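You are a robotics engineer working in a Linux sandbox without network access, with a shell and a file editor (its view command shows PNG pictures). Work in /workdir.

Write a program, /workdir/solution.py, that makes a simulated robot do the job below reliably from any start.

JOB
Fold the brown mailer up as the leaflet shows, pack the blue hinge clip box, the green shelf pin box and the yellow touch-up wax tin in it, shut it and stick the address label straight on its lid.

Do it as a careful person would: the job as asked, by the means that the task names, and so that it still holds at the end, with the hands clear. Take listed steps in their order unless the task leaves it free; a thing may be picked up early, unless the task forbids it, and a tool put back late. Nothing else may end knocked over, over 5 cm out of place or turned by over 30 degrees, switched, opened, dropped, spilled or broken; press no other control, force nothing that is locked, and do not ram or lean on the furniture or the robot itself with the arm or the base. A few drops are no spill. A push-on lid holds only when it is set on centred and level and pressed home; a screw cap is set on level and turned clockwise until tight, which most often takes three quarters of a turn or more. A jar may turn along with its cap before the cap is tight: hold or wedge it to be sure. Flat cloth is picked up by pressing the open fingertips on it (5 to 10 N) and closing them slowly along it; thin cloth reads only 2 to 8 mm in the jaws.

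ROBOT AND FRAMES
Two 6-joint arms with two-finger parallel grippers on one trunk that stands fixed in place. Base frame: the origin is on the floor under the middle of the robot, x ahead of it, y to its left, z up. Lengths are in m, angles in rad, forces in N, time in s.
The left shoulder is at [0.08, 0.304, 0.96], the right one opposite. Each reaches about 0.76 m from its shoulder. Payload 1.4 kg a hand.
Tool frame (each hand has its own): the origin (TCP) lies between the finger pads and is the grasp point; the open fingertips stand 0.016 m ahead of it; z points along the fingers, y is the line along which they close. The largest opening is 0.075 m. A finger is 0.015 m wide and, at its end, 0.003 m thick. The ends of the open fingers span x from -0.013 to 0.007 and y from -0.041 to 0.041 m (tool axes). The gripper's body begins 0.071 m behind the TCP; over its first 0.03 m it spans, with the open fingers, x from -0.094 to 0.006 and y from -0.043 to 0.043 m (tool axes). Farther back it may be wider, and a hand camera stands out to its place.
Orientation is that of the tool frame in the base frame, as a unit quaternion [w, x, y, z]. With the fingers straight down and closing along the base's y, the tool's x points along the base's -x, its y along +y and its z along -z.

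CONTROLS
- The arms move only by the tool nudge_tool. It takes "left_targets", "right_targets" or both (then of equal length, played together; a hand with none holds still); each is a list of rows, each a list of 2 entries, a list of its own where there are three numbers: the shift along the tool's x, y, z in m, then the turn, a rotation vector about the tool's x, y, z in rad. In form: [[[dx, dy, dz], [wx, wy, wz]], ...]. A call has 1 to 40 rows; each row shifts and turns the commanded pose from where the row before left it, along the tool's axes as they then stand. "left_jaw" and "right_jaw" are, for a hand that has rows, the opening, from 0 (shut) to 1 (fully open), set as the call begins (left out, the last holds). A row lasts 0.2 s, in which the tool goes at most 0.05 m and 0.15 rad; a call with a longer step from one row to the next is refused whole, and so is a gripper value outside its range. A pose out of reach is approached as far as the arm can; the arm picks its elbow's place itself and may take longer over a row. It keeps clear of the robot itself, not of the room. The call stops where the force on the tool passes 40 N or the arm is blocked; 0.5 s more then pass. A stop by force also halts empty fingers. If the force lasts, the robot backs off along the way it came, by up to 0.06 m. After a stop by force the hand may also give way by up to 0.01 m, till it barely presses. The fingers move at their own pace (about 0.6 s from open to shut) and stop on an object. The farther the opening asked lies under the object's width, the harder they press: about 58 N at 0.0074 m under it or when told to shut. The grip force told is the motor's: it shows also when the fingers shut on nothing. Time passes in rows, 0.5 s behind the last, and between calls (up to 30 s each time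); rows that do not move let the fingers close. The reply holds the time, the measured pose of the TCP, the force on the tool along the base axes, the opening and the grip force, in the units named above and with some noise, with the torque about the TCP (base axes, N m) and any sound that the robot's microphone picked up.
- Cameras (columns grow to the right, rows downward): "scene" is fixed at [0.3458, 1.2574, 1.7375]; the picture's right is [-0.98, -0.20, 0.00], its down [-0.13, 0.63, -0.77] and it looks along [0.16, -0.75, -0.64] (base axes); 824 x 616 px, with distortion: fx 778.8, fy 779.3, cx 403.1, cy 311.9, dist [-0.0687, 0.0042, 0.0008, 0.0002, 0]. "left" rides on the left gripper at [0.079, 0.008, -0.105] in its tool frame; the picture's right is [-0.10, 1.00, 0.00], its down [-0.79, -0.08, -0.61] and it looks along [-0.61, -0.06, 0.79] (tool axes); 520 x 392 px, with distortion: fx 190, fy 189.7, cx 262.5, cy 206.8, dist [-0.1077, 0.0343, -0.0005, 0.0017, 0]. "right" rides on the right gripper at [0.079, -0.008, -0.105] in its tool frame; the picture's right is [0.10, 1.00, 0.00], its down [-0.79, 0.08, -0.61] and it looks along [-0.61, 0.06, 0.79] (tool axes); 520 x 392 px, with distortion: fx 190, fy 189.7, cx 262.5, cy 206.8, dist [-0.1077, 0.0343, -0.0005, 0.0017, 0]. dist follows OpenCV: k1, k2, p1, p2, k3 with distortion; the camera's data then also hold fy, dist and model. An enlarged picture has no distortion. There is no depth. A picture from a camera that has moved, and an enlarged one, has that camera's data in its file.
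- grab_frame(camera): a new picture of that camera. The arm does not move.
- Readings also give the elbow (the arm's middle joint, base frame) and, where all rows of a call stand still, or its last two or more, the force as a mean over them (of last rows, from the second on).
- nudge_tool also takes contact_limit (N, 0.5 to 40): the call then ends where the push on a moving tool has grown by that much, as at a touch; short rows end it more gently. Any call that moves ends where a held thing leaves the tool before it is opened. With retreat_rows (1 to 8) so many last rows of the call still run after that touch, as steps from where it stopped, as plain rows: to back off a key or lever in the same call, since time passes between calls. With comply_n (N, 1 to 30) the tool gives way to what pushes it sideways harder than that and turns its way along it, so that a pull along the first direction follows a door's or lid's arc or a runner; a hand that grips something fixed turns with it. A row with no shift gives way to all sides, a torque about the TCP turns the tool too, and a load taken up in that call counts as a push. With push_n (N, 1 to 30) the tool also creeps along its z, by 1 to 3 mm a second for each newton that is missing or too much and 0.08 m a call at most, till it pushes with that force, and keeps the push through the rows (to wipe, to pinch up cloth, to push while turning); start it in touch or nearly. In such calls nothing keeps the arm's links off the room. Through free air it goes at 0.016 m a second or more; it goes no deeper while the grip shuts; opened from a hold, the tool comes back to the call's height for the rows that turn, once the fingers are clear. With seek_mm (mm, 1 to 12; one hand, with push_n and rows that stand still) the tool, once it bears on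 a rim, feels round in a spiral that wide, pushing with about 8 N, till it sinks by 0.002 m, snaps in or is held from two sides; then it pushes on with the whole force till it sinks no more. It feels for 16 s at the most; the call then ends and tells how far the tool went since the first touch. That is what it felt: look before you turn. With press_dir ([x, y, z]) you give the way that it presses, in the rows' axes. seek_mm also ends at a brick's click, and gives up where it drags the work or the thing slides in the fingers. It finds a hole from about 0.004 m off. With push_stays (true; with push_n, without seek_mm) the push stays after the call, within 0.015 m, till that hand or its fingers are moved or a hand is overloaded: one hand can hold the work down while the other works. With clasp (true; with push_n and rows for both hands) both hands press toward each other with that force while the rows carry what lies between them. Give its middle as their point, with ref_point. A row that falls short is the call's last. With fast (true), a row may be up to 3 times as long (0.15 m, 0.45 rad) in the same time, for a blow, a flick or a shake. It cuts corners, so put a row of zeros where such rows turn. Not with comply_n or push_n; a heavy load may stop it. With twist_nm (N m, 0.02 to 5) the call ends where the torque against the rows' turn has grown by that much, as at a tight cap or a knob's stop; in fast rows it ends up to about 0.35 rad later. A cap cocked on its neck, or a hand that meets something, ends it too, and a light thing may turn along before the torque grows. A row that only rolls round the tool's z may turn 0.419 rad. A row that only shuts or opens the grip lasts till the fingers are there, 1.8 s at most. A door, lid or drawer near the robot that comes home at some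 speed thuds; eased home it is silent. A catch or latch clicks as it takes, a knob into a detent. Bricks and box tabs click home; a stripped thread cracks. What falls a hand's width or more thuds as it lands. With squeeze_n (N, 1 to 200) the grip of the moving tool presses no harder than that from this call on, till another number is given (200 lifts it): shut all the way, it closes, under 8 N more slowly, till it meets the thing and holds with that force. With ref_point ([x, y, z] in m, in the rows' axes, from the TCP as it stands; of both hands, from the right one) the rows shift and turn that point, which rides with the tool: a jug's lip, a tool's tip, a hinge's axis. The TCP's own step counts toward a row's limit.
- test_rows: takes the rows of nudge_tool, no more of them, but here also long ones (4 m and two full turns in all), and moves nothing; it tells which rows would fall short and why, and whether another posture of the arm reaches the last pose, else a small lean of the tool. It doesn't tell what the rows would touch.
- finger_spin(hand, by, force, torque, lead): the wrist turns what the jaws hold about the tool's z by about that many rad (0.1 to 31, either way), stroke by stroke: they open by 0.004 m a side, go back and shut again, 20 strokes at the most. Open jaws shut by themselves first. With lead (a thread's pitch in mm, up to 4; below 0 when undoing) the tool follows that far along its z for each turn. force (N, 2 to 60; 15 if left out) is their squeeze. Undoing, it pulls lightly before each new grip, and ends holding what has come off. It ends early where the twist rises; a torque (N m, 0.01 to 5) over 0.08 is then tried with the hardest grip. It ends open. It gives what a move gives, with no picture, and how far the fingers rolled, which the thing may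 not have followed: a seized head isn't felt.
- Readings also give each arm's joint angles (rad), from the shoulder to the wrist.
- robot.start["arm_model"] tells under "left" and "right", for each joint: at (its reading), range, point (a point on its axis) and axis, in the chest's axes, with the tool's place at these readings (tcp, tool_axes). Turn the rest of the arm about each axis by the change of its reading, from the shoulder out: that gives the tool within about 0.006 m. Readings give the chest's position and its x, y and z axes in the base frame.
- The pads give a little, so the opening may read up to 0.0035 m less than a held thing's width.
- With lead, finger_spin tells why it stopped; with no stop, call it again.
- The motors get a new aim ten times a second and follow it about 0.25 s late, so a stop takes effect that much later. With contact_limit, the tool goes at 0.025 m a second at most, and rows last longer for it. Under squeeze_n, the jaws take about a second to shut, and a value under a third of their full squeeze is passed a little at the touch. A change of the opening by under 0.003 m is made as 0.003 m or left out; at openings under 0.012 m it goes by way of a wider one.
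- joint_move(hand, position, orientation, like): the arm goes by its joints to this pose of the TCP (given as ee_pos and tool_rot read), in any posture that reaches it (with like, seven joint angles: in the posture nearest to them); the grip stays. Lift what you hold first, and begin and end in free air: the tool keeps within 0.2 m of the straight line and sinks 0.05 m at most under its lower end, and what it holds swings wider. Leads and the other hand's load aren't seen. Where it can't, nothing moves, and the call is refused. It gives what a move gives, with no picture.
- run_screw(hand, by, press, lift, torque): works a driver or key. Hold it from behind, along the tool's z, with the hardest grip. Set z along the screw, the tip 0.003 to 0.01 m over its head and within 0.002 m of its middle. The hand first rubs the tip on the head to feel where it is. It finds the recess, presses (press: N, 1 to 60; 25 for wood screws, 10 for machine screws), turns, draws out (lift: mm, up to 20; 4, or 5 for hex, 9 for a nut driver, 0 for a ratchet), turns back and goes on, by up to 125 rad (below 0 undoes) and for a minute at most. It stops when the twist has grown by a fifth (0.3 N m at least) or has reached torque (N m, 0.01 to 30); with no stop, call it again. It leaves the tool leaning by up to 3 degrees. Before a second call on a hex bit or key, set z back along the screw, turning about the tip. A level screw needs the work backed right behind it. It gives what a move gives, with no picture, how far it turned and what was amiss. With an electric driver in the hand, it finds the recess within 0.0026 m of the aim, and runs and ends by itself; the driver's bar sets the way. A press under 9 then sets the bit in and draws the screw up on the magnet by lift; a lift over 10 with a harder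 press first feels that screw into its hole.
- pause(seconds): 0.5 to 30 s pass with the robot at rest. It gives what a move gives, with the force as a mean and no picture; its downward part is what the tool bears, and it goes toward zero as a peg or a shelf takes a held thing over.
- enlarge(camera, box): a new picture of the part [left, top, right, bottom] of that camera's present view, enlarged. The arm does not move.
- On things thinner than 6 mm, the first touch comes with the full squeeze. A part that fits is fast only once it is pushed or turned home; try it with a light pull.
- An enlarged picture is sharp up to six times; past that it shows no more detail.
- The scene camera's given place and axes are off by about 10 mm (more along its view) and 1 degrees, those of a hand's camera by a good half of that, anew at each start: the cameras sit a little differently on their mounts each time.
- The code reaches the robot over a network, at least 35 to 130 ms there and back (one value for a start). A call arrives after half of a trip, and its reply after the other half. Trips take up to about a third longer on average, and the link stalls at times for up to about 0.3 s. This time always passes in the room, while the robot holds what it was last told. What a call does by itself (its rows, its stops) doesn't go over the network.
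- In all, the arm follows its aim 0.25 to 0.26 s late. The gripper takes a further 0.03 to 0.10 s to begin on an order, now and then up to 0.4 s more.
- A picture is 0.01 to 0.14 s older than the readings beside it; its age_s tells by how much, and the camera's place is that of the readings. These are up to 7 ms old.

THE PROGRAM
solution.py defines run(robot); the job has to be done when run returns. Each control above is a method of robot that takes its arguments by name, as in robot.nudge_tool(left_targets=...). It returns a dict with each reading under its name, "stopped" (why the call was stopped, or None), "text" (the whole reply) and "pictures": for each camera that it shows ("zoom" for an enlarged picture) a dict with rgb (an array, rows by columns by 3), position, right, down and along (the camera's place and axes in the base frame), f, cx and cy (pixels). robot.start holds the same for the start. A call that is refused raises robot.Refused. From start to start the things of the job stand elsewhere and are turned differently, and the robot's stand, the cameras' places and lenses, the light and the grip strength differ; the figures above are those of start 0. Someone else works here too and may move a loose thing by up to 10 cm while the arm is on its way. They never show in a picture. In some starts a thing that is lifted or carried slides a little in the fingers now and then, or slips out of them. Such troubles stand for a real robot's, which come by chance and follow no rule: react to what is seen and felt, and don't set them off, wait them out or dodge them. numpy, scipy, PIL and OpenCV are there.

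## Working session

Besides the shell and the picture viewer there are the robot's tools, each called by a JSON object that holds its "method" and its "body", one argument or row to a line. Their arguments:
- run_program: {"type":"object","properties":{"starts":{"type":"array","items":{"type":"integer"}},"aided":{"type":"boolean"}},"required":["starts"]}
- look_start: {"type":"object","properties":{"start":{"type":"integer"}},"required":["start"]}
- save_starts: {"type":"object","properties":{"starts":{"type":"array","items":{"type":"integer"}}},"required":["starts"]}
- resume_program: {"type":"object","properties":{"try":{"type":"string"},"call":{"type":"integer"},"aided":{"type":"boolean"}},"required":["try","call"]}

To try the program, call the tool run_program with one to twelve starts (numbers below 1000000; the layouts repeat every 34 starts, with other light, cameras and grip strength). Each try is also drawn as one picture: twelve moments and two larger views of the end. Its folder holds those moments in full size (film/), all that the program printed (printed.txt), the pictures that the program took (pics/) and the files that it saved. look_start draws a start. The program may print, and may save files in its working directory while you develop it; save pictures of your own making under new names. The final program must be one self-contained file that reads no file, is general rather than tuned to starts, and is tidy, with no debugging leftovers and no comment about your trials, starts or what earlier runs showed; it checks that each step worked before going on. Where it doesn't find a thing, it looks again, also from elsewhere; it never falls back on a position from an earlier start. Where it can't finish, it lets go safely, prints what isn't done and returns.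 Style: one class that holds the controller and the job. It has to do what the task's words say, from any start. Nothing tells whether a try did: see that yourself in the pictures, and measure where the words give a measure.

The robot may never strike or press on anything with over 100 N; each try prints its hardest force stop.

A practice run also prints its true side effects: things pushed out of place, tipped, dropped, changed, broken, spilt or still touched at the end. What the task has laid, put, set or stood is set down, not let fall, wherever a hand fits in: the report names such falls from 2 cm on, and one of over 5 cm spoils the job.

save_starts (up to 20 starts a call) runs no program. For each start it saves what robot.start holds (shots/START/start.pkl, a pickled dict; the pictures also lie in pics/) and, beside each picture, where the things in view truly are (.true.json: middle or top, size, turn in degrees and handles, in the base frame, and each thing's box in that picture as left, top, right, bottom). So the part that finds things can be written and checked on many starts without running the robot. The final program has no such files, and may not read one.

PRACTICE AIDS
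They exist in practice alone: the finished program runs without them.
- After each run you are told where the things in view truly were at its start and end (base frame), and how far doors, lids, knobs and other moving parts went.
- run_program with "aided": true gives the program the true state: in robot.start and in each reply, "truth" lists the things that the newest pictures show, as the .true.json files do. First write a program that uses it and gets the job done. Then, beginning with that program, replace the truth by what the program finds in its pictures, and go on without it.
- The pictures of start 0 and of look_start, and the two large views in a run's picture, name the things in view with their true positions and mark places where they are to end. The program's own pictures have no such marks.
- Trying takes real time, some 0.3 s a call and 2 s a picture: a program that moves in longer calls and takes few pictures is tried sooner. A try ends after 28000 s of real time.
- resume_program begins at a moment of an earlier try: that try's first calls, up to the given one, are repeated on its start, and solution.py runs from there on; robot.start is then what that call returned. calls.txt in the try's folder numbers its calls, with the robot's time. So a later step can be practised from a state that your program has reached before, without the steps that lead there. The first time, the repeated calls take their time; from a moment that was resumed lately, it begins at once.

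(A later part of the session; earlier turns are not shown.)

```bash
cd /workdir; sed -n '/== dragged/,$p' runs/078_start8/log.txt | grep -v "^ \+File\|^    \|push [0-9]\|settled\|behind" | cut -c1-170 | head -60
```

```text
== dragged call 76 t=93
 82 rim [48.5  0.6] l tip[-125 79 5] err[4 -1 0] F[5 -0 -1]  dbox[-4 -7 0]
 83 lifted [18.6 31.1] l tip[-95 78 36] err[14 -2 -5] F[-0 -0 3]  dbox[-4 -7 0]
 84 left l tip[-135 80 43] err[-1 -0 -3] F[-0 -0 1]  dbox[-4 -7 0]
 87 track 0.63 n271 bw:-1 lbe:-2 |  dbox[-4 -6 1]
 91 rim [49.6  1. ] l tip[-126 78 5] err[3 -2 1] F[5 0 -1]  dbox[-4 -6 1]
 92 lifted [41.1 29.5] l tip[-117 78 33] err[-8 -2 -8] F[3 -0 1] lbe=34 dbox[-4 -6 1]
 93 left l tip[-136 81 46] err[-1 1 -1] F[0 -0 1] lbe=12 dbox[-4 -6 1]
 96 track 0.63 n272 bw:-1 lbe:5 |  dbox[-5 -6 1]
100 rim [45.8  1.3] l tip[-122 81 6] err[6 1 1] F[5 -0 -2]  dbox[-3 -6 1]
101 lifted [27.9 30.4] l tip[-104 81 35] err[3 1 -4] F[2 -0 0] lbe=51 dbox[-3 -6 1]
102 left l tip[-136 81 42] err[-1 1 -2] F[-0 -0 1] lbe=23 dbox[-3 -6 1]
105 track 0.63 n275 bw:-0 lbe:17 |  dbox[-4 -6 1]
119 dwelt l tip[-121 66 32] err[1 7 6] F[2 -1 -8] bw=100 lbe=-9 lw=-18 rfe=2 dbox[-1 -1 -1] tilt2
124 track 0.58 n250 bw:53 lbe:10 | bw=53 lbe=6 lw=-7 dbox[-3 -8 0]
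131 dwelt l tip[-123 57 26] err[-1 -1 -0] F[1 -0 -3] bw=97 lbe=-12 dbox[-3 -8 0]
136 track 0.58 n272 bw:54 lbe:-0 | bw=53 lbe=2 lw=1 dbox[-4 -8 0]
145 dwelt l tip[-69 25 34] err[1 5 2] F[1 -7 -5]  dbox[-4 -8 0]
149 track 0.66 n289 bw:83 lbe:-4 | bw=83 lbe=-3 dbox[-3 -8 0]
158 rim [49.6  0.1] l tip[-126 -80 4] err[3 0 0] F[5 -0 -0] rbe=-5 dbox[-3 -8 0]
159 lifted [36.  35.8] l tip[-112 -79 40] err[-3 1 -1] F[3 -0 -1] lfe=44 dbox[-3 -8 0]
160 left l tip[-136 -81 46] err[-1 -1 -0] F[0 0 -0] lfe=18 dbox[-3 -8 0]
163 track 0.64 n246 fw:1 lfe:18 |  dbox[-3 -7 1]
177 dwelt l tip[-125 -64 19] err[-3 -8 -7] F[-1 0 2] fw=99 lfe=-9 dbox[-3 -8 2]
182 track 0.66 n261 fw:58 lfe:-0 | fw=57 lfe=1 dbox[-3 -6 1]
191 dwelt l tip[-49 -22 30] err[1 -2 -1] F[3 7 -9]  dbox[-3 -6 0]
195 track 0.61 n256 fw:54 lfe:3 | fw=86 lfe=-3 rfe=-10 dbox[-2 -7 0]
204 dwelt l tip[-50 -8 39] err[-0 12 7] F[4 1 -10]  dbox[-2 -7 0]
208 track 0.62 n256 fw:50 lfe:3 | fw=87 lfe=-5 rfe=-12 dbox[-2 -7 -0]
217 dwelt l tip[-50 -8 38] err[-0 12 6] F[3 0 -9]  dbox[-2 -7 -0]
221 track 0.61 n256 fw:51 lfe:1 | fw=87 lfe=-7 rfe=-13 dbox[-2 -7 0]
230 dwelt l tip[-51 -8 38] err[-1 12 6] F[5 1 -11]  dbox[-2 -7 0]
234 track 0.62 n256 fw:52 lfe:1 | fw=87 lfe=-7 rfe=-13 dbox[-2 -7 0]
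243 dwelt l tip[-51 -9 38] err[-1 12 6] F[4 1 -11]  dbox[-2 -7 0]
247 track 0.61 n257 fw:50 lfe:2 | fw=87 lfe=-7 rfe=-13 dbox[-3 -7 -0]
256 dwelt l tip[-51 -8 38] err[-1 13 6] F[5 1 -11]  dbox[-3 -7 -0]
260 track 0.62 n257 fw:52 lfe:2 | fw=87 lfe=-7 rfe=-13 dbox[-2 -7 0]
269 dwelt l tip[-50 -8 38] err[0 12 7] F[3 -0 -8]  dbox[-2 -7 0]
273 track 0.61 n255 fw:50 lfe:2 | fw=87 lfe=-7 rfe=-13 dbox[-2 -6 -0]
Traceback (most recent call last):
<run_path>.Unfinished: the front wall does not stand
```

```bash
cd /workdir; for i in 32 1 3 5 2; do echo "#### $i"; sed -n '/== dragged/,/== walls/p' runs/078_start$i/log.txt | grep "settled\|track" | sed 's/dbox.*//' | cut -c1-110; sed -n '/== walls/,/== ears/p' runs/078_start$i/log.txt | grep "track" | sed 's/dbox.*//; s/track//' | tr '\n' ';' | cut -c1-700; echo; done
```

```text
#### 32
 83 track 0.61 n283 bw:-1 lbe:4 |  
 92 track 0.61 n286 bw:-1 lbe:20 |  
111 track 0.58 n274 bw:53 lbe:3 | bw=53 lbe=6 lw=-8 
119 settled l tip[-68 25 34] err[2 5 3] F[1 -7 -5] bw=142 lbe=-18 lid=-2 
124 track 0.65 n295 bw:83 lbe:-3 | bw=83 lbe=-3 
138 track 0.63 n253 fw:0 lfe:6 |  
147 track 0.62 n257 fw:-0 lfe:18 |  
166 track 0.66 n272 fw:58 lfe:2 | fw=57 lfe=1 
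174 settled l tip[-51 -24 29] err[-1 -3 -3] F[4 8 -10] fw=143 lfe=-20 rfe=-19 
179 track 0.64 n234 fw:81 lfe:2 | fw=85 lfe=-2 rfe=-8 
193  0.62 n231 lbe:87 bw:81 | bw=84 lbe=89 ;202  0.61 n237 lfe:88 fw:81 | fw=84 lfe=89 ;208  0.63 n618  |  ;219  0.62 n609  | fw=86 ;230  0.63 n229 rbe:88 bw:79 | bw=83 rbe=88 ;239  0.64 n246 rfe:91 fw:87 | fw=84 rfe=89 ;245  0.66 n642  |  ;

#### 1
133 track 0.61 n280 bw:-1 lbe:12 |  
152 track 0.58 n261 bw:54 lbe:3 | bw=53 lbe=3 lw=-35 
160 settled l tip[-68 28 34] err[2 8 2] F[2 -7 -6] bw=142 lbe=-17 lid=-2 
165 track 0.64 n293 bw:83 lbe:-3 | bw=83 lbe=-2 lw=-24 lid=-1 rbe=-6 
179 track 0.62 n245 fw:-0 lfe:4 |  
188 track 0.61 n246 fw:2 lfe:16 |  
207 track 0.66 n266 fw:58 lfe:2 | fw=57 lfe=4 
215 settled l tip[-47 -20 33] err[3 0 1] F[-1 4 -6] fw=142 lfe=-17 rfe=-14 
220 track 0.64 n257 fw:82 lfe:5 | fw=84 lfe=-3 rfe=-1 
234  0.63 n235 lbe:87 bw:81 | bw=83 lbe=88 ;240  0.63 n254 lfe:93 fw:89 | fw=84 lfe=90 ;246  0.63 n637  |  ;257  0.63 n648  | fw=84 ;268  0.62 n247 rbe:88 bw:80 | bw=82 rbe=87 ;277  0.62 n247 rfe:91 fw:86 | fw=83 rfe=89 ;283  0.65 n623  |  ;

#### 3
113 track 0.61 n283 bw:-1 lbe:-1 |  
122 track 0.60 n286 bw:-1 lbe:15 |  
141 track 0.57 n280 bw:53 lbe:2 | bw=53 lbe=4 lw=-8 
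149 settled l tip[-70 26 33] err[0 6 2] F[1 -7 -5] bw=142 lbe=-18 lid=-2 
154 track 0.65 n293 bw:83 lbe:-3 | bw=83 lbe=-2 rbe=-6 
168 track 0.61 n261 fw:3 lfe:16 |  
189 track 0.64 n278 fw:57 lfe:1 | fw=56 lfe=2 
197 settled l tip[-49 -18 33] err[1 2 1] F[-0 2 -6] fw=141 lfe=-16 rfe=-14 
202 track 0.62 n264 fw:89 lfe:-1 | fw=84 lfe=-2 rfe=-1 
214  0.63 n276 lbe:86 bw:81 | bw=83 lbe=88 ;223  0.63 n271 lfe:92 fw:88 | fw=83 lfe=90 ;230  0.62 n658  |  ;241  0.62 n662  | fw=84 ;252  0.62 n257 rbe:89 bw:80 | bw=83 rbe=87 ;261  0.61 n255 rfe:91 fw:85 | fw=82 rfe=89 ;267  0.65 n641  |  ;

#### 5
 65 track 0.64 n272 bw:-1 lbe:9 |  
 74 track 0.64 n272 bw:-1 lbe:20 |  
 93 track 0.60 n236 bw:53 lbe:3 | bw=54 lbe=6 lw=-10 
101 settled l tip[-66 21 37] err[4 1 5] F[-1 -8 -5] bw=143 lbe=-20 lid=-3 
106 track 0.66 n278 bw:82 lbe:-2 | bw=84 lbe=-3 lw=-24 lid=-1 rbe=-9 
120 track 0.65 n239 fw:-0 lfe:21 |  
139 track 0.68 n254 fw:57 lfe:2 | fw=57 lfe=2 
145 settled l tip[-49 -21 32] err[1 -1 1] F[2 5 -8] fw=140 lfe=-13 rfe=-11 
150 track 0.65 n249 fw:63 lfe:5 | fw=83 lfe=-3 rfe=-1 
158 settled l tip[-53 -18 31] err[-3 3 -1] F[7 6 -8] fw=146 lfe=-28 rfe=-27 
163 track 0.64 n244 fw:86 lfe:-5 | fw=87 lfe=-6 rfe=-13 
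175  0.63 n243 lbe:85 bw:80 | bw=83 lbe=88 ;184  0.60 n242 lfe:84 fw:67 | fw=86 lfe=89 ;190  0.60 n610  |  ;201  0.59 n624  |  ;212  0.56 n251 rbe:87 bw:81 | bw=84 rbe=87 ;221  0.59 n244 rfe:89 fw:89 | fw=85 rfe=90 ;227  0.65 n611  |  ;

#### 2
138 track 0.61 n269 bw:-1 lbe:8 |  
147 track 0.62 n275 bw:-1 lbe:21 |  
166 track 0.61 n260 bw:-0 lbe:16 |  
180 track 0.59 n252 bw:53 lbe:7 | bw=53 lbe=4 lw=-37 
192 track 0.59 n264 bw:51 lbe:6 | bw=53 lbe=2 lw=-25 
200 settled l tip[-68 20 35] err[2 -0 3] F[-1 -7 -4] bw=143 lbe=-19 
205 track 0.62 n281 bw:83 lbe:-5 | bw=84 lbe=-3 lw=-27 lid=-1 
219 track 0.58 n249 fw:2 lfe:17 |  
238 track 0.65 n272 fw:58 lfe:1 | fw=57 lfe=3 
246 settled l tip[-48 -25 29] err[2 -5 -3] F[-1 5 -5] fw=142 lfe=-18 rfe=-16 
251 track 0.62 n255 fw:89 lfe:1 | fw=84 lfe=-2 rfe=-5 
265  0.64 n262 lbe:84 bw:81 | bw=84 lbe=86 ;274  0.64 n263 lfe:90 fw:89 | fw=84 lfe=87 ;280  0.62 n629  |  ;291  0.62 n643  | fw=85 ;302  0.62 n241 rbe:82 bw:80 | bw=82 rbe=87 ;311  0.63 n237 rfe:91 fw:86 | fw=83 rfe=89 ;317  0.66 n618  |  ;328  0.65 n645  | fw=85 ;
```

```bash
cd /workdir; for i in 32 3 5 2; do echo "#### $i"; sed -n '/== ears/,/== sides/p' runs/078_start$i/log.txt | grep -v "^ \+File\|^    \| left [lr] \| over \|around" | sed 's/dbox.*//' | cut -c1-140; done
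```

```text
#### 32
== ears call 245 t=423
251 rim [59.2  1.1] r tip[202 -1 5] err[-1 -1 0] F[-9 -0 -3]  
252 lifted [39.3 46.6] r tip[182 -0 50] err[11 -0 -7] F[-7 -0 -4] riw=33 rwt=17 
257 shut 0.0022 r tip[186 -21 33] err[1 -1 0] F[-0 0 0] riw=26 row=5 rwt=12 
259 dwelt 0.0024 r tip[100 -19 101] err[1 1 2] F[-2 -0 1] riw=5 row=87 rwt=1 
266 rolled r tip[74 26 41] err[-2 0 5] F[-3 1 -3] rbe=100 rfe=101 riw=67 rwt=60 
267 shut 0.0085 34.4 r tip[95 28 35] err[1 2 5] F[-0 0 -2] rbe=90 rfe=90 riw=112 rwt=68 
270 rubbed r tip[97 27 21] err[-2 1 6] F[7 0 -6] riw=110 rwt=70 
271 palm 8 r tip[98 26 20] err[-1 -0 7] F[7 1 -9] riw=108 rwt=72 
272 palm 14 r tip[97 26 19] err[-2 -0 6] F[8 1 -12] riw=101 rwt=79 
   !! 273 heard: click, click
273 palm 19 r tip[98 25 14] err[-1 -1 1] F[9 0 -14] bw=86 fw=86 riw=90 rwt=90 
282 track 0.69 n633  | bw=88 fw=88 
287 slid l tip[-52 -61 35] err[-7 -3 -1] F[1 0 -0] fw=90 
293 track 0.70 n631  |  
== rside call 293 t=510
299 rim [58. -1.] l tip[-201 0 3] err[2 0 1] F[8 -0 -2]  
300 lifted [37.6 45.2] l tip[-180 1 49] err[-10 1 -5] F[8 -0 -4] liw=35 lwt=16 
305 shut 0.0022 l tip[-185 -20 32] err[1 0 -0] F[-0 0 0] liw=26 low=7 lwt=10 
307 dwelt 0.0025 l tip[-99 -18 101] err[-0 2 2] F[2 -0 0] liw=6 low=86 lwt=1 
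314 rolled l tip[-72 26 36] err[3 -0 0] F[2 -1 -1] liw=31 lwt=96 
315 shut 0.0181 30.3 l tip[-88 28 35] err[7 2 5] F[-1 -1 -1] liw=74 lwt=88 
   !! 318 heard: click, click
318 rubbed l tip[-98 29 19] err[1 3 4] F[-7 -0 -6] liw=94 lwt=86 
327 track 0.75 n607  | bw=89 
== sides call 327 t=575
#### 3
== ears call 267 t=446
273 rim [60.1  0.5] r tip[203 -2 5] err[0 -2 1] F[-8 -0 -2]  
274 lifted [40.6 45.7] r tip[183 -2 49] err[12 -2 -8] F[-7 -0 -2] riw=30 rwt=19 
279 shut 0.0025 r tip[185 -20 32] err[-0 -0 -0] F[-0 0 -0] riw=24 row=6 rwt=14 
281 dwelt 0.0025 r tip[100 -23 99] err[1 -3 -0] F[-2 -0 3] rbe=89 riw=3 row=87 rwt=2 
288 rolled r tip[70 25 46] err[-6 -1 10] F[-2 1 -3] bw=81 rbe=108 rfe=109 riw=77 row=93 rwt=43 
289 shut 0.0085 31.9 r tip[93 30 38] err[-1 4 8] F[-0 0 -2] rbe=90 rfe=90 riw=117 row=90 rwt=63 
292 rubbed r tip[95 28 21] err[-4 2 6] F[7 1 -6]  
293 palm 8 r tip[96 27 20] err[-3 1 7] F[7 1 -9]  
294 palm 14 r tip[95 27 19] err[-4 1 6] F[8 1 -12] riw=114 rwt=66 
295 palm 19 r tip[96 26 14] err[-3 0 1] F[8 1 -15] riw=112 rwt=68 
299 recog row:50 rwt:41 riw:60 | bw=82 rbe=87 riw=68 row=63 rwt=39 
303 rolled r tip[74 16 28] err[-2 -10 -8] F[-2 0 -0] rbe=90 riw=86 row=90 rwt=49 
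304 shut 0.0085 34.9 r tip[94 22 25] err[-1 -4 -5] F[1 -0 0] riw=118 rwt=62 
307 rubbed r tip[97 22 19] err[-2 -4 4] F[7 2 -6] riw=115 rwt=65 
308 palm 8 r tip[97 22 19] err[-2 -4 6] F[7 2 -9] riw=113 rwt=66 
309 palm 14 r tip[97 21 17] err[-2 -5 4] F[7 3 -13] riw=111 rwt=69 
310 palm 19 r tip[97 20 12] err[-2 -6 -1] F[8 3 -16] riw=108 rwt=72 
314 recog row:68 rwt:3 riw:9 |  
318 rolled r tip[75 16 27] err[-0 -10 -9] F[-2 0 -0] riw=86 rwt=49 
319 shut 0.0086 35.3 r tip[95 23 25] err[0 -3 -5] F[0 0 -0] riw=117 rwt=63 
322 rubbed r tip[97 21 19] err[-2 -5 4] F[7 2 -7] riw=112 rwt=68 
323 palm 8 r tip[96 21 19] err[-3 -5 6] F[7 3 -10] riw=110 rwt=70 
324 palm 14 r tip[96 20 17] err[-3 -6 4] F[7 4 -14] riw=107 rwt=73 
   !! 325 heard: click, click
325 palm 19 r tip[97 19 12] err[-2 -7 -1] F[8 3 -17] riw=100 rwt=80 
334 track 0.69 n636  | bw=88 fw=88 riw=90 rwt=90 
339 slid l tip[-50 -59 36] err[-5 -1 0] F[1 0 -0] fw=90 
345 track 0.68 n646  |  
== rside call 345 t=582
351 rim [59.2 -1.4] l tip[-202 -1 3] err[1 -1 1] F[9 0 -3]  
352 lifted [36.  46.7] l tip[-178 -1 50] err[-8 -1 -4] F[7 -0 -4] liw=40 lwt=15 
357 shut 0.0025 l tip[-186 -20 32] err[-0 -0 -0] F[0 0 -0] liw=28 low=7 lwt=9 
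359 dwelt 0.0025 l tip[-99 -21 100] err[1 -1 1] F[2 0 0] liw=6 lwt=-1 
366 rolled l tip[-73 25 36] err[3 -1 -0] F[2 0 -2] liw=37 lwt=90 
367 shut 0.018 29.5 l tip[-89 28 35] err[6 2 5] F[-1 -1 -1] liw=73 
370 rubbed l tip[-88 32 30] err[11 6 15] F[-8 2 -9] liw=75 
371 palm 8 l tip[-89 33 28] err[10 7 15] F[-8 1 -12]  
372 palm 14 l tip[-91 32 24] err[8 6 11] F[-8 0 -14]  
373 palm 19 l tip[-91 33 23] err[8 7 10] F[-8 0 -18]  
377 recog low:51 lwt:41 liw:57 | lbe=88 liw=44 low=57 lwt=56 
381 rolled l tip[-76 17 27] err[-1 -9 -9] F[2 -0 1] lbe=90 liw=59 low=90 lwt=76 
382 shut 0.0087 35.0 l tip[-96 22 26] err[-1 -4 -4] F[-0 -0 0] liw=107 lwt=73 
   !! 385 heard: click, click
385 rubbed l tip[-99 24 17] err[0 -2 2] F[-7 2 -8] liw=99 lwt=81 
394 track 0.71 n646  |  
== sides call 394 t=670
#### 5
== ears call 227 t=409
233 rim [59.9  2. ] r tip[202 1 6] err[-0 1 1] F[-9 0 -3]  
234 lifted [36.7 50.3] r tip[179 1 54] err[9 1 -4] F[-7 -0 -5] riw=36 rwt=17 
239 shut 0.0024 r tip[186 -20 31] err[-0 -0 -1] F[-0 1 -0] riw=28 row=4 rwt=12 
241 dwelt 0.0024 r tip[101 -21 100] err[2 -1 1] F[-2 -0 1] rbe=89 riw=6 row=86 rwt=1 
248 rolled r tip[72 29 39] err[-4 3 3] F[-2 -1 0] rbe=95 rfe=96 riw=71 rwt=59 
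249 shut 0.0086 34.3 r tip[93 31 36] err[-2 5 6] F[0 -1 -1] rbe=90 rfe=90 riw=112 rwt=68 
252 rubbed r tip[96 29 22] err[-3 3 7] F[7 0 -6] riw=109 rwt=71 
253 palm 8 r tip[96 28 20] err[-3 2 7] F[7 0 -9] riw=103 rwt=78 
   !! 254 heard: click, click
254 palm 14 r tip[95 28 18] err[-4 2 5] F[8 0 -12] bw=86 riw=97 rwt=83 
263 track 0.67 n600  | bw=88 fw=88 riw=95 
268 slid l tip[-46 -58 34] err[-1 0 -2] F[0 -0 -0]  
274 track 0.67 n593  |  
== rside call 274 t=493
280 rim [60.3 -0.4] l tip[-203 -2 4] err[-0 -2 0] F[8 -0 -1]  
281 lifted [15.8 46.6] l tip[-158 -2 51] err[12 -2 -6] F[3 0 1] liw=40 low=7 lwt=24 
286 shut 0.0024 l tip[-184 -23 32] err[1 -3 -1] F[-2 -1 2] liw=24 low=7 lwt=14 
288 dwelt 0.0024 l tip[-99 -21 98] err[-0 -1 -1] F[2 -0 0] liw=4 lwt=3 
295 rolled l tip[-73 22 36] err[3 -4 -0] F[3 3 -4] liw=33 lwt=96 
296 shut 0.0181 30.6 l tip[-89 25 35] err[6 -1 5] F[-0 1 -3] liw=79 lwt=85 
299 rubbed l tip[-90 27 23] err[9 1 8] F[-7 3 -10] liw=92 lwt=78 
300 palm 8 l tip[-89 28 20] err[10 2 7] F[-8 3 -12]  
301 palm 14 l tip[-89 27 20] err[10 1 7] F[-8 3 -15]  
302 palm 19 l tip[-89 26 16] err[10 -0 3] F[-8 2 -17]  
306 recog low:51 lwt:42 liw:60 | lbe=88 liw=54 low=58 lwt=52 
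310 rolled l tip[-76 14 27] err[-1 -12 -9] F[2 2 -2] lbe=90 liw=69 low=90 lwt=68 
311 shut 0.0086 32.1 l tip[-97 19 26] err[-2 -7 -4] F[0 2 -3] liw=111 
   !! 314 heard: click, click
314 rubbed l tip[-98 18 18] err[1 -8 3] F[-6 5 -10] liw=99 lwt=81 
323 track 0.73 n595  |  
== sides call 323 t=583
#### 2
== ears call 328 t=554
334 rim [59.3  4.6] r tip[202 2 9] err[-1 2 4] F[-9 -0 -4]  
335 lifted [51.6 36.1] r tip[194 3 40] err[23 3 -19] F[-9 -1 -5] riw=15 rwt=15 
340 shut 0.0 r tip[184 -21 31] err[-2 -1 -2] F[1 -0 2]  
344 track 0.64 n234 riw:-1 |  
348 rim [60.2  4.1] r tip[203 -0 8] err[0 -0 3] F[-9 0 -2]  
349 lifted [48.5 42.2] r tip[191 -0 46] err[20 0 -13] F[-8 -0 -4] riw=24 rwt=15 
354 shut 0.0025 r tip[184 -22 33] err[-2 -2 1] F[0 0 -0] riw=26 rwt=13 
356 dwelt 0.0025 r tip[101 -17 103] err[2 3 3] F[-3 1 -3] rbe=90 riw=-2 row=90 rwt=-5 
363 rolled r tip[71 34 63] err[-5 8 27] F[-3 1 -4] rbe=105 rfe=131 riw=40 row=93 rwt=62 
   !! 364 stopped in row 2 (left hand): the force on the tool passed its limit at 40 N (the readings are from after the stop); the commanded
366 shut 0.0 38.7 r tip[60 38 66] err[-35 12 36] F[3 -0 -3] rbe=88 rfe=89 riw=60 row=85 
369 rubbed r tip[60 30 58] err[-39 4 43] F[8 3 -10] riw=93 row=88 
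370 palm 8 r tip[60 29 56] err[-39 3 43] F[8 4 -15] riw=88 rwt=67 
371 palm 14 r tip[58 30 50] err[-41 4 37] F[8 5 -19] riw=83 rwt=70 
372 palm 19 r tip[57 30 49] err[-42 4 36] F[9 5 -22] riw=80 rwt=73 
377 recog row:49 rwt:40 riw:52 | rbe=87 riw=52 row=59 rwt=39 
381 rolled r tip[70 18 33] err[-6 -8 -3] F[-2 0 -1] rbe=91 riw=80 row=90 rwt=56 
382 shut 0.0086 33.8 r tip[90 23 29] err[-5 -3 -1] F[0 1 -2] bw=82 riw=112 rwt=68 
385 rubbed r tip[91 21 24] err[-8 -5 9] F[7 2 -7] rbe=90 
386 palm 8 r tip[90 21 24] err[-9 -5 11] F[7 3 -10] riw=109 rwt=71 
   !! 387 heard: click, click
387 palm 14 r tip[90 21 22] err[-9 -5 9] F[8 3 -14] riw=100 rwt=80 
397 track 0.67 n605  | bw=88 fw=88 riw=99 
402 slid l tip[-47 -59 33] err[-2 -1 -3] F[-0 -1 3] fw=89 
408 track 0.66 n606  |  
== rside call 408 t=693
414 rim [59.8 -1.1] l tip[-202 0 3] err[0 0 0] F[8 -0 -2]  
415 lifted [29.2 51.6] l tip[-172 1 55] err[-1 1 -0] F[6 0 -4] liw=48 lwt=14 
420 shut 0.0 l tip[-187 -12 41] err[-1 8 8] F[1 0 -1] liw=22 
424 track 0.62 n233 liw:21 |  
428 rim [30.6 -1. ] l tip[-174 -1 5] err[29 -1 2] F[4 -0 -1] liw=34 low=2 lwt=9 
429 lifted [ 7.2 30.1] l tip[-150 -5 35] err[18 -5 -15] F[2 -0 -0] bw=90 liw=38 low=19 lwt=12 
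434 shut 0.0 l tip[-188 -20 30] err[-2 0 -2] F[1 0 0] liw=29 low=11 lwt=8 
438 track 0.60 n239 liw:23 | liw=22 low=14 lwt=10 lw=-31 
442 rim [19.4  2.3] l tip[-163 -3 9] err[40 -3 6] F[2 -0 1] liw=34 low=10 
443 lifted [ 8.6 30.2] l tip[-151 -5 35] err[17 -5 -15] F[2 -1 -0] liw=37 low=21 
448 shut 0.0 l tip[-188 -21 30] err[-2 -1 -2] F[0 -0 1] liw=29 low=13 lwt=7 
452 track 0.58 n242 liw:25 | liw=22 low=16 lwt=4 
456 rim [29.9 -0.8] l tip[-173 -2 5] err[30 -2 2] F[3 -0 0] liw=33 low=7 lwt=8 
457 lifted [ 9.6 31.2] l tip[-152 -4 36] err[15 -4 -14] F[2 -1 -0] liw=35 low=22 lwt=10 
462 shut 0.0 l tip[-187 -23 30] err[-2 -3 -2] F[0 0 1] liw=29 low=13 lwt=7 
466 track 0.58 n241 liw:26 | liw=22 low=18 lwt=4 
Traceback (most recent call last):
<run_path>.Unfinished: the left side wall does not come up
```

```bash
cd /workdir; cat dv3.py | head -50; sed -n '/== packed/,$p' runs/078_start5/log.txt | grep -v "^ \+File\|^    " | cut -c1-150 | head -120 | grep -v "push [0-9]* \|settled\|pinched\|turned\|leant\|opened"
```

```text
import json,glob,pickle,sys,time,os
for _f in ('a_base','b_mailer','c_vision'): exec(open(f'/workdir/src/{_f}.py').read())
np.set_printoptions(precision=4,suppress=True,linewidth=200)
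def load(path):
    if os.path.exists(path[:-4]+'.json'):
        c=json.load(open(path[:-4]+'.json')); c={k:(np.array(v) if isinstance(v,list) else v) for k,v in c.items()}
    else: c=pickle.load(open(path[:-4]+'.pkl','rb'))
    c['rgb']=cv2.imread(path)[:,:,::-1].copy(); return c
def truth(s):
    th={}
    for f in glob.glob(f'/workdir/shots/{s%34}/pics/*.true.json'):
        for t in json.load(open(f))['things']: th[t['name']]=t
    return th
def sheet(ims,cols,f='/workdir/v/a.png'):
    h=max(i.shape[0] for i in ims); w=max(i.shape[1] for i in ims)
    ims=[cv2.copyMakeBorder(i,0,h-i.shape[0],0,w-i.shape[1],0) for i in ims]
    ims=list(ims)+[ims[0]*0]*(-len(ims)%cols); cv2.imwrite(f,np.vstack([np.hstack(ims[i:i+cols]) for i in range(0,len(ims),cols)]))
def draw(v,B,ang,scale=1.0,text=''):
    im=cv2.resize(v.rgb[:,:,::-1],None,fx=scale,fy=scale,interpolation=cv2.INTER_CUBIC if scale>=1 else cv2.INTER_AREA); L=panel_frames(ang)
    if B is not None:
      k,A,Bq,kind,_=visible_rims(v,np.array([B@L[n] for n in NAMES]))
      for a,b,c in zip(project(v,A),project(v,Bq),kind):
        a,b=a+(b-a)*0.25,b-(b-a)*0.25
        cv2.line(im,tuple(np.int32(((a+.5)*scale-.5)*16)),tuple(np.int32(((b+.5)*scale-.5)*16)),[(255,0,0),(0,160,0),(0,0,255),(255,0,255),(0,255,255),(255,255,255)][c],1,cv2.LINE_AA,4)
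    cv2.putText(im,text,(2,14),0,0.5,(0,0,255),1)
    return im
def pview(path):
    c=load(path); v=make_view(c); v.pose=v.prior=c['prior']; v.c=c; return v
def tangles(c):
    return {k.replace('lid wing','wing'):t['now'] for k,t in c['truth'].items() if 'now' in t}
== packed call 556 t=864
559 track 0.73 n585 lid:1 |  dbox[-1 7 1]
575 dwelt l tip[-45 50 119] err[-3 -1 -3] F[0 -0 0]  dbox[-1 7 1]
579 track 0.76 n213 lw:-13 lid:1 |  dbox[-1 5 1]
591 dwelt l tip[-41 51 121] err[1 0 -1] F[1 1 -1]  dbox[-1 6 1]
595 track 0.76 n211 lw:95 lid:1 | lw=95 lid=-2 dbox[-1 5 1]
601 track 0.73 n582  |  dbox[-3 6 1]
617 dwelt r tip[41 52 123] err[-1 1 1] F[0 -2 3]  dbox[-3 6 1]
621 track 0.68 n262 rw:95 lid:1 | lid=-1 rw=96 dbox[-4 6 0]
635 track 0.57 n258 tf:42 lid:-6 | tf=66 dbox[3 22 -9]
649 track 0.56 n228 tf:54 lid:-8 | tf=66 dbox[1 28 -6]
== flaps call 653 t=1069
655 track 0.57 n521 tf:50 lid:19 | liw=97 dbox[3 24 -7]
658 wedged r tip[24 14 139] err[-1 14 7] F[0 1 -4] tf=130 dbox[3 24 -7]
659 moved r tip[42 -20 100] err[17 -12 -24] F[-0 1 -1] lid=-0 riw=97 tf=72 dbox[3 25 -7]
660 moved r tip[40 -23 89] err[15 -3 -14] F[0 -0 1]  dbox[3 25 -7]
661 moved r tip[37 -22 77] err[12 4 -5] F[2 -5 4]  dbox[3 25 -7]
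662 over r tip[29 -30 72] err[4 -5 -8] F[0 -2 1]  dbox[2 17 -10]
663 in r tip[33 -50 67] err[8 -14 -13] F[0 -1 0]  dbox[-0 -9 -18]
664 down r tip[32 -48 61] err[7 -6 1] F[-2 1 -14] bw=85 lid=8 dbox[1 -10 -18]
669 track 0.69 n590 tf:83 lid:92 | lid=-1 tf=56 dbox[-3 10 -2]
== shut call 669 t=1101
673 label 0.36 [0 0 0] -1   dbox[-3 10 -2]
673 label err [-2 5 0] 1
676 around r tip[262 219 79] err[2 -1 -0] F[-0 -2 2]  dbox[-3 10 -2]
677 shut 0.0003 r tip[261 226 88] err[0 6 9] F[-0 -2 1]  dbox[-3 10 -2]
680 label -0.00 [-1 0 0] 6   dbox[-3 10 -2]
== held call 680 t=1122
682 track 0.49 n197  | lid=6 tf=68 dbox[-46 2 -2]
685 above label [88 51 154] yaw0 tilt35 [131 177] l[-57 -31 156] r[91 21 172] lid=10 tf=71 dbox[-57 3 -4]
686 touch label [89 54 155] yaw-1 tilt32 [134 176] l[-57 -29 157] r[90 23 172] lid=9 tf=76 dbox[-57 3 -4]
687 laid label [90 45 155] yaw-3 tilt25 [138 172] l[-56 -35 156] r[90 12 169] lid=14 tf=79 dbox[-58 4 -4]
689 held label [81 -23 74] yaw12 tilt4 [64 84] l[84 -17 71] r[91 -59 79] bw=91 fw=91 lid=86 tf=54 dbox[-57 59 -12]
690 open label [82 -26 69] yaw12 tilt4 [63 74] l[85 -18 71] r[92 -61 74]  dbox[-57 59 -12]
691 off label [82 -26 66] yaw12 tilt4 [63 69] l[84 -18 71] r[103 -105 95] tf=51 dbox[-57 59 -12]
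696 dabbed label [82 -23 75] yaw13 tilt11 [67 83] l[87 -14 78] r[182 40 157] lid=80 tf=56 dbox[-46 25 -29]
699 dabbed label [82 -22 81] yaw13 tilt15 [70 93] l[69 29 75] r[191 42 157] lid=75 dbox[-54 30 -30]
703 track 0.36 n571  | lid=53 dbox[-54 29 -30]
707 search 0.64 344   dbox[-54 29 -30]
710 track 0.54 n573  |  dbox[-4 7 -0]
712 end 0.08 [-5 -5 0] -17 label [82 -8 108] yaw11 tilt37 [81 136] l[-128 -38 158] r[134 -32 158]  dbox[-4 7 -0]
```

```bash
cd /workdir && ls && wc -l src/*.py && cat mk && cat src/a_base.py
```

```text
__pycache__
clr.py
dry.py
dv.py
dv2.py
dv3.py
e1.py
e2.py
e3.py
ed.py
fp.py
geo.py
keep2.pkl
last
lay.py
lay2.py
lib.py
mk
mont.py
old
opt.py
pics
reach.pkl
runs
shots
solution.py
src
start0
t1.py
t2.py
t3.py
t3b.py
t3c.py
t4.py
t5.py
t6.py
t7.py
t8.py
t9.py
v
vis.py
   151 src/a_base.py
   138 src/b_mailer.py
   374 src/c_vision.py
    54 src/c_zplan.py
   329 src/d_control.py
   403 src/e_fold.py
   121 src/f_shut.py
   210 src/g_pack.py
    70 src/h_label.py
   163 src/i_job.py
    96 src/z_dev.py
  2109 total
#!/usr/bin/env python3
# ./mk exp.py [RUNNUMBER CHECKPOINT]
import sys,glob,pickle,base64,zlib,py_compile
src=''.join(open(f).read() for f in sorted(glob.glob('/workdir/src/[a-x]_*.py')))+open('/workdir/src/z_dev.py').read()
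ck=None
if len(sys.argv)>2:
    d=glob.glob(f'/workdir/runs/{int(sys.argv[2]):03d}_*')[0]; f=glob.glob(f'{d}/**/ck_{sys.argv[3]}.pkl',recursive=True)[0]; b=open(f,'rb').read()
    ck=base64.b64encode(zlib.compress(b)).decode(); print('resume',d.split('/')[-1],'call',pickle.loads(b)['n'])
open('/workdir/solution.py','w').write(src+f'CK={ck!r}\n'+open(sys.argv[1]).read()); py_compile.compile('/workdir/solution.py',doraise=True)
"""Folds a roll-end mailer from its flat blank, packs three things in it, shuts it and labels it.

The box frame lies on the bench under the middle of the mailer's base: X to the right seen from the front wall,
Y toward the lid, Z up. Lengths are in m, forces in N, fold angles and headings in degrees.
"""
import re
from types import SimpleNamespace

import cv2
import numpy as np
from scipy.optimize import least_squares
from scipy.spatial.transform import Rotation

HANDS = ('left', 'right')
SIDE = {'left': -1, 'right': 1}
OTHER = {'left': 'right', 'right': 'left'}
BENCH = 0.74
CARD = 0.003
OPENING = 0.075
TIP = np.array([-0.001, 0, 0.016])
PALM_EDGE = np.array([0.006, 0, -0.071])
JOINTS = [0, 1, 3, 4, 5, 6]
STIFFNESS = np.array([80, 80, 80, 10, 10, 10.0])
FLEX = np.array([3.3, 0.4, 1.8, 6, 5.5, 6]) * 1e-3
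FRICTION_LAG = np.array([4, 13, 7, 6, 7, 7]) * 1e-3
STRAIGHTEST = 0.7
BODY_CORNER = np.array([0.12, 0.836])
HAND_BALLS = ((0, -0.04, 0.008, 0.012), (0, 0.04, 0.008, 0.012), (0.087, 0, -0.118, 0.026), (-0.045, 0, -0.08, 0.075),
              (-0.044, 0, -0.2, 0.08))
UP = np.array([0, 0, 1.0])


# ---------------------------------------------------------------- poses

def unit(v):
    v = np.asarray(v, float)
    return v / np.linalg.norm(v)


def cos_sin(deg):
    return np.cos(np.radians(deg)), np.sin(np.radians(deg))


def rexp(w):
    return cv2.Rodrigues(np.asarray(w, float).reshape(3, 1))[0]


def rlog(R):
    return Rotation.from_matrix(R).as_rotvec()


def turn_z(deg):
    return rexp([0, 0, np.radians(deg)])


def pose(R=np.eye(3), p=(0, 0, 0)):
    M = np.eye(4)
    M[:3, :3], M[:3, 3] = R, p
    return M


def on_bench(x, y, heading):
    return pose(turn_z(heading), [x, y, BENCH])


def heading_of(M):
    return np.degrees(np.arctan2(M[1, 0], M[0, 0]))


def wrap(deg, period=360):
    return (deg + period / 2) % period - period / 2


def inverse(M):
    return pose(M[:3, :3].T, -M[:3, :3].T @ M[:3, 3])


def apply(M, points):
    return np.asarray(points, float) @ M[:3, :3].T + M[:3, 3]


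def nearest_rotation(A):
    U, _, V = np.linalg.svd(A)
    return U @ V


def axes(z, x):
    """The rotation with this z axis whose x axis is nearest to x."""
    z = unit(z)
    x = unit(np.asarray(x, float) - z * np.dot(x, z))
    return np.column_stack([x, np.cross(z, x), z])


def lean(toward, tilt):
    """A direction that points down and leans by tilt toward the given heading."""
    (ca, sa), (ct, st) = cos_sin(toward), cos_sin(tilt)
    return np.array([st * ca, st * sa, -ct])


def tip_at(p, R, point=TIP):
    return pose(R, np.asarray(p, float) - R @ point)


def between(A, B, s):
    R = A[:3, :3] @ rexp(s * rlog(A[:3, :3].T @ B[:3, :3]))
    return tip_at((1 - s) * apply(A, TIP) + s * apply(B, TIP), R)


def gap(A, B):
    """How far the fingertip goes and the tool turns from one pose to the other."""
    return np.linalg.norm(apply(A, TIP) - apply(B, TIP)), np.linalg.norm(rlog(A[:3, :3].T @ B[:3, :3]))


# ---------------------------------------------------------------- arm model

def arm_model(data, chest):
    limits = np.array(data['range'])[JOINTS]
    limits[2, 0] = STRAIGHTEST / 2
    return SimpleNamespace(
        at=np.array(data['at'])[JOINTS], limits=limits,
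        points=np.array(data['point'])[JOINTS] + chest, axes=np.array([unit(data['axis'][j]) for j in JOINTS]),
        tool=pose(nearest_rotation(np.array(data['tool_axes']).T), np.array(data['tcp']) + chest))


def forward(model, q):
    """The tool's pose, its Jacobian and the joints' places."""
    G, places, directions = np.eye(4), np.zeros((6, 3)), np.zeros((6, 3))
    for i in range(6):
        places[i], directions[i] = G[:3, :3] @ model.points[i] + G[:3, 3], G[:3, :3] @ model.axes[i]
        R = rexp(model.axes[i] * (q[i] - model.at[i]))
        G = G @ pose(R, model.points[i] - R @ model.points[i])
    M = G @ model.tool
    return M, np.vstack([np.cross(directions, M[:3, 3] - places).T, directions.T]), places


def solve_joints(model, M, q, margin=0.0):
    """Joint angles near q for the pose M, and the error that is left."""
    for _ in range(40):
        F, J, _ = forward(model, q)
        e = np.r_[M[:3, 3] - F[:3, 3], 0.2 * rlog(M[:3, :3] @ F[:3, :3].T)]
        if np.abs(e).max() < 1e-4:
            break
        J[3:] *= 0.2
        d = np.linalg.solve(J.T @ J + 1e-4 * np.eye(6), J.T @ e)
        if d[2] < 0 and q[2] <= model.limits[2, 0] + margin:
            J[:, 2] = 0
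            d = np.linalg.solve(J.T @ J + 1e-4 * np.eye(6), J.T @ e)
        q = np.clip(q + d * min(1, 0.5 / np.abs(d).max()), model.limits[:, 0] + margin, model.limits[:, 1] - margin)
    return q, np.linalg.norm(e)
```

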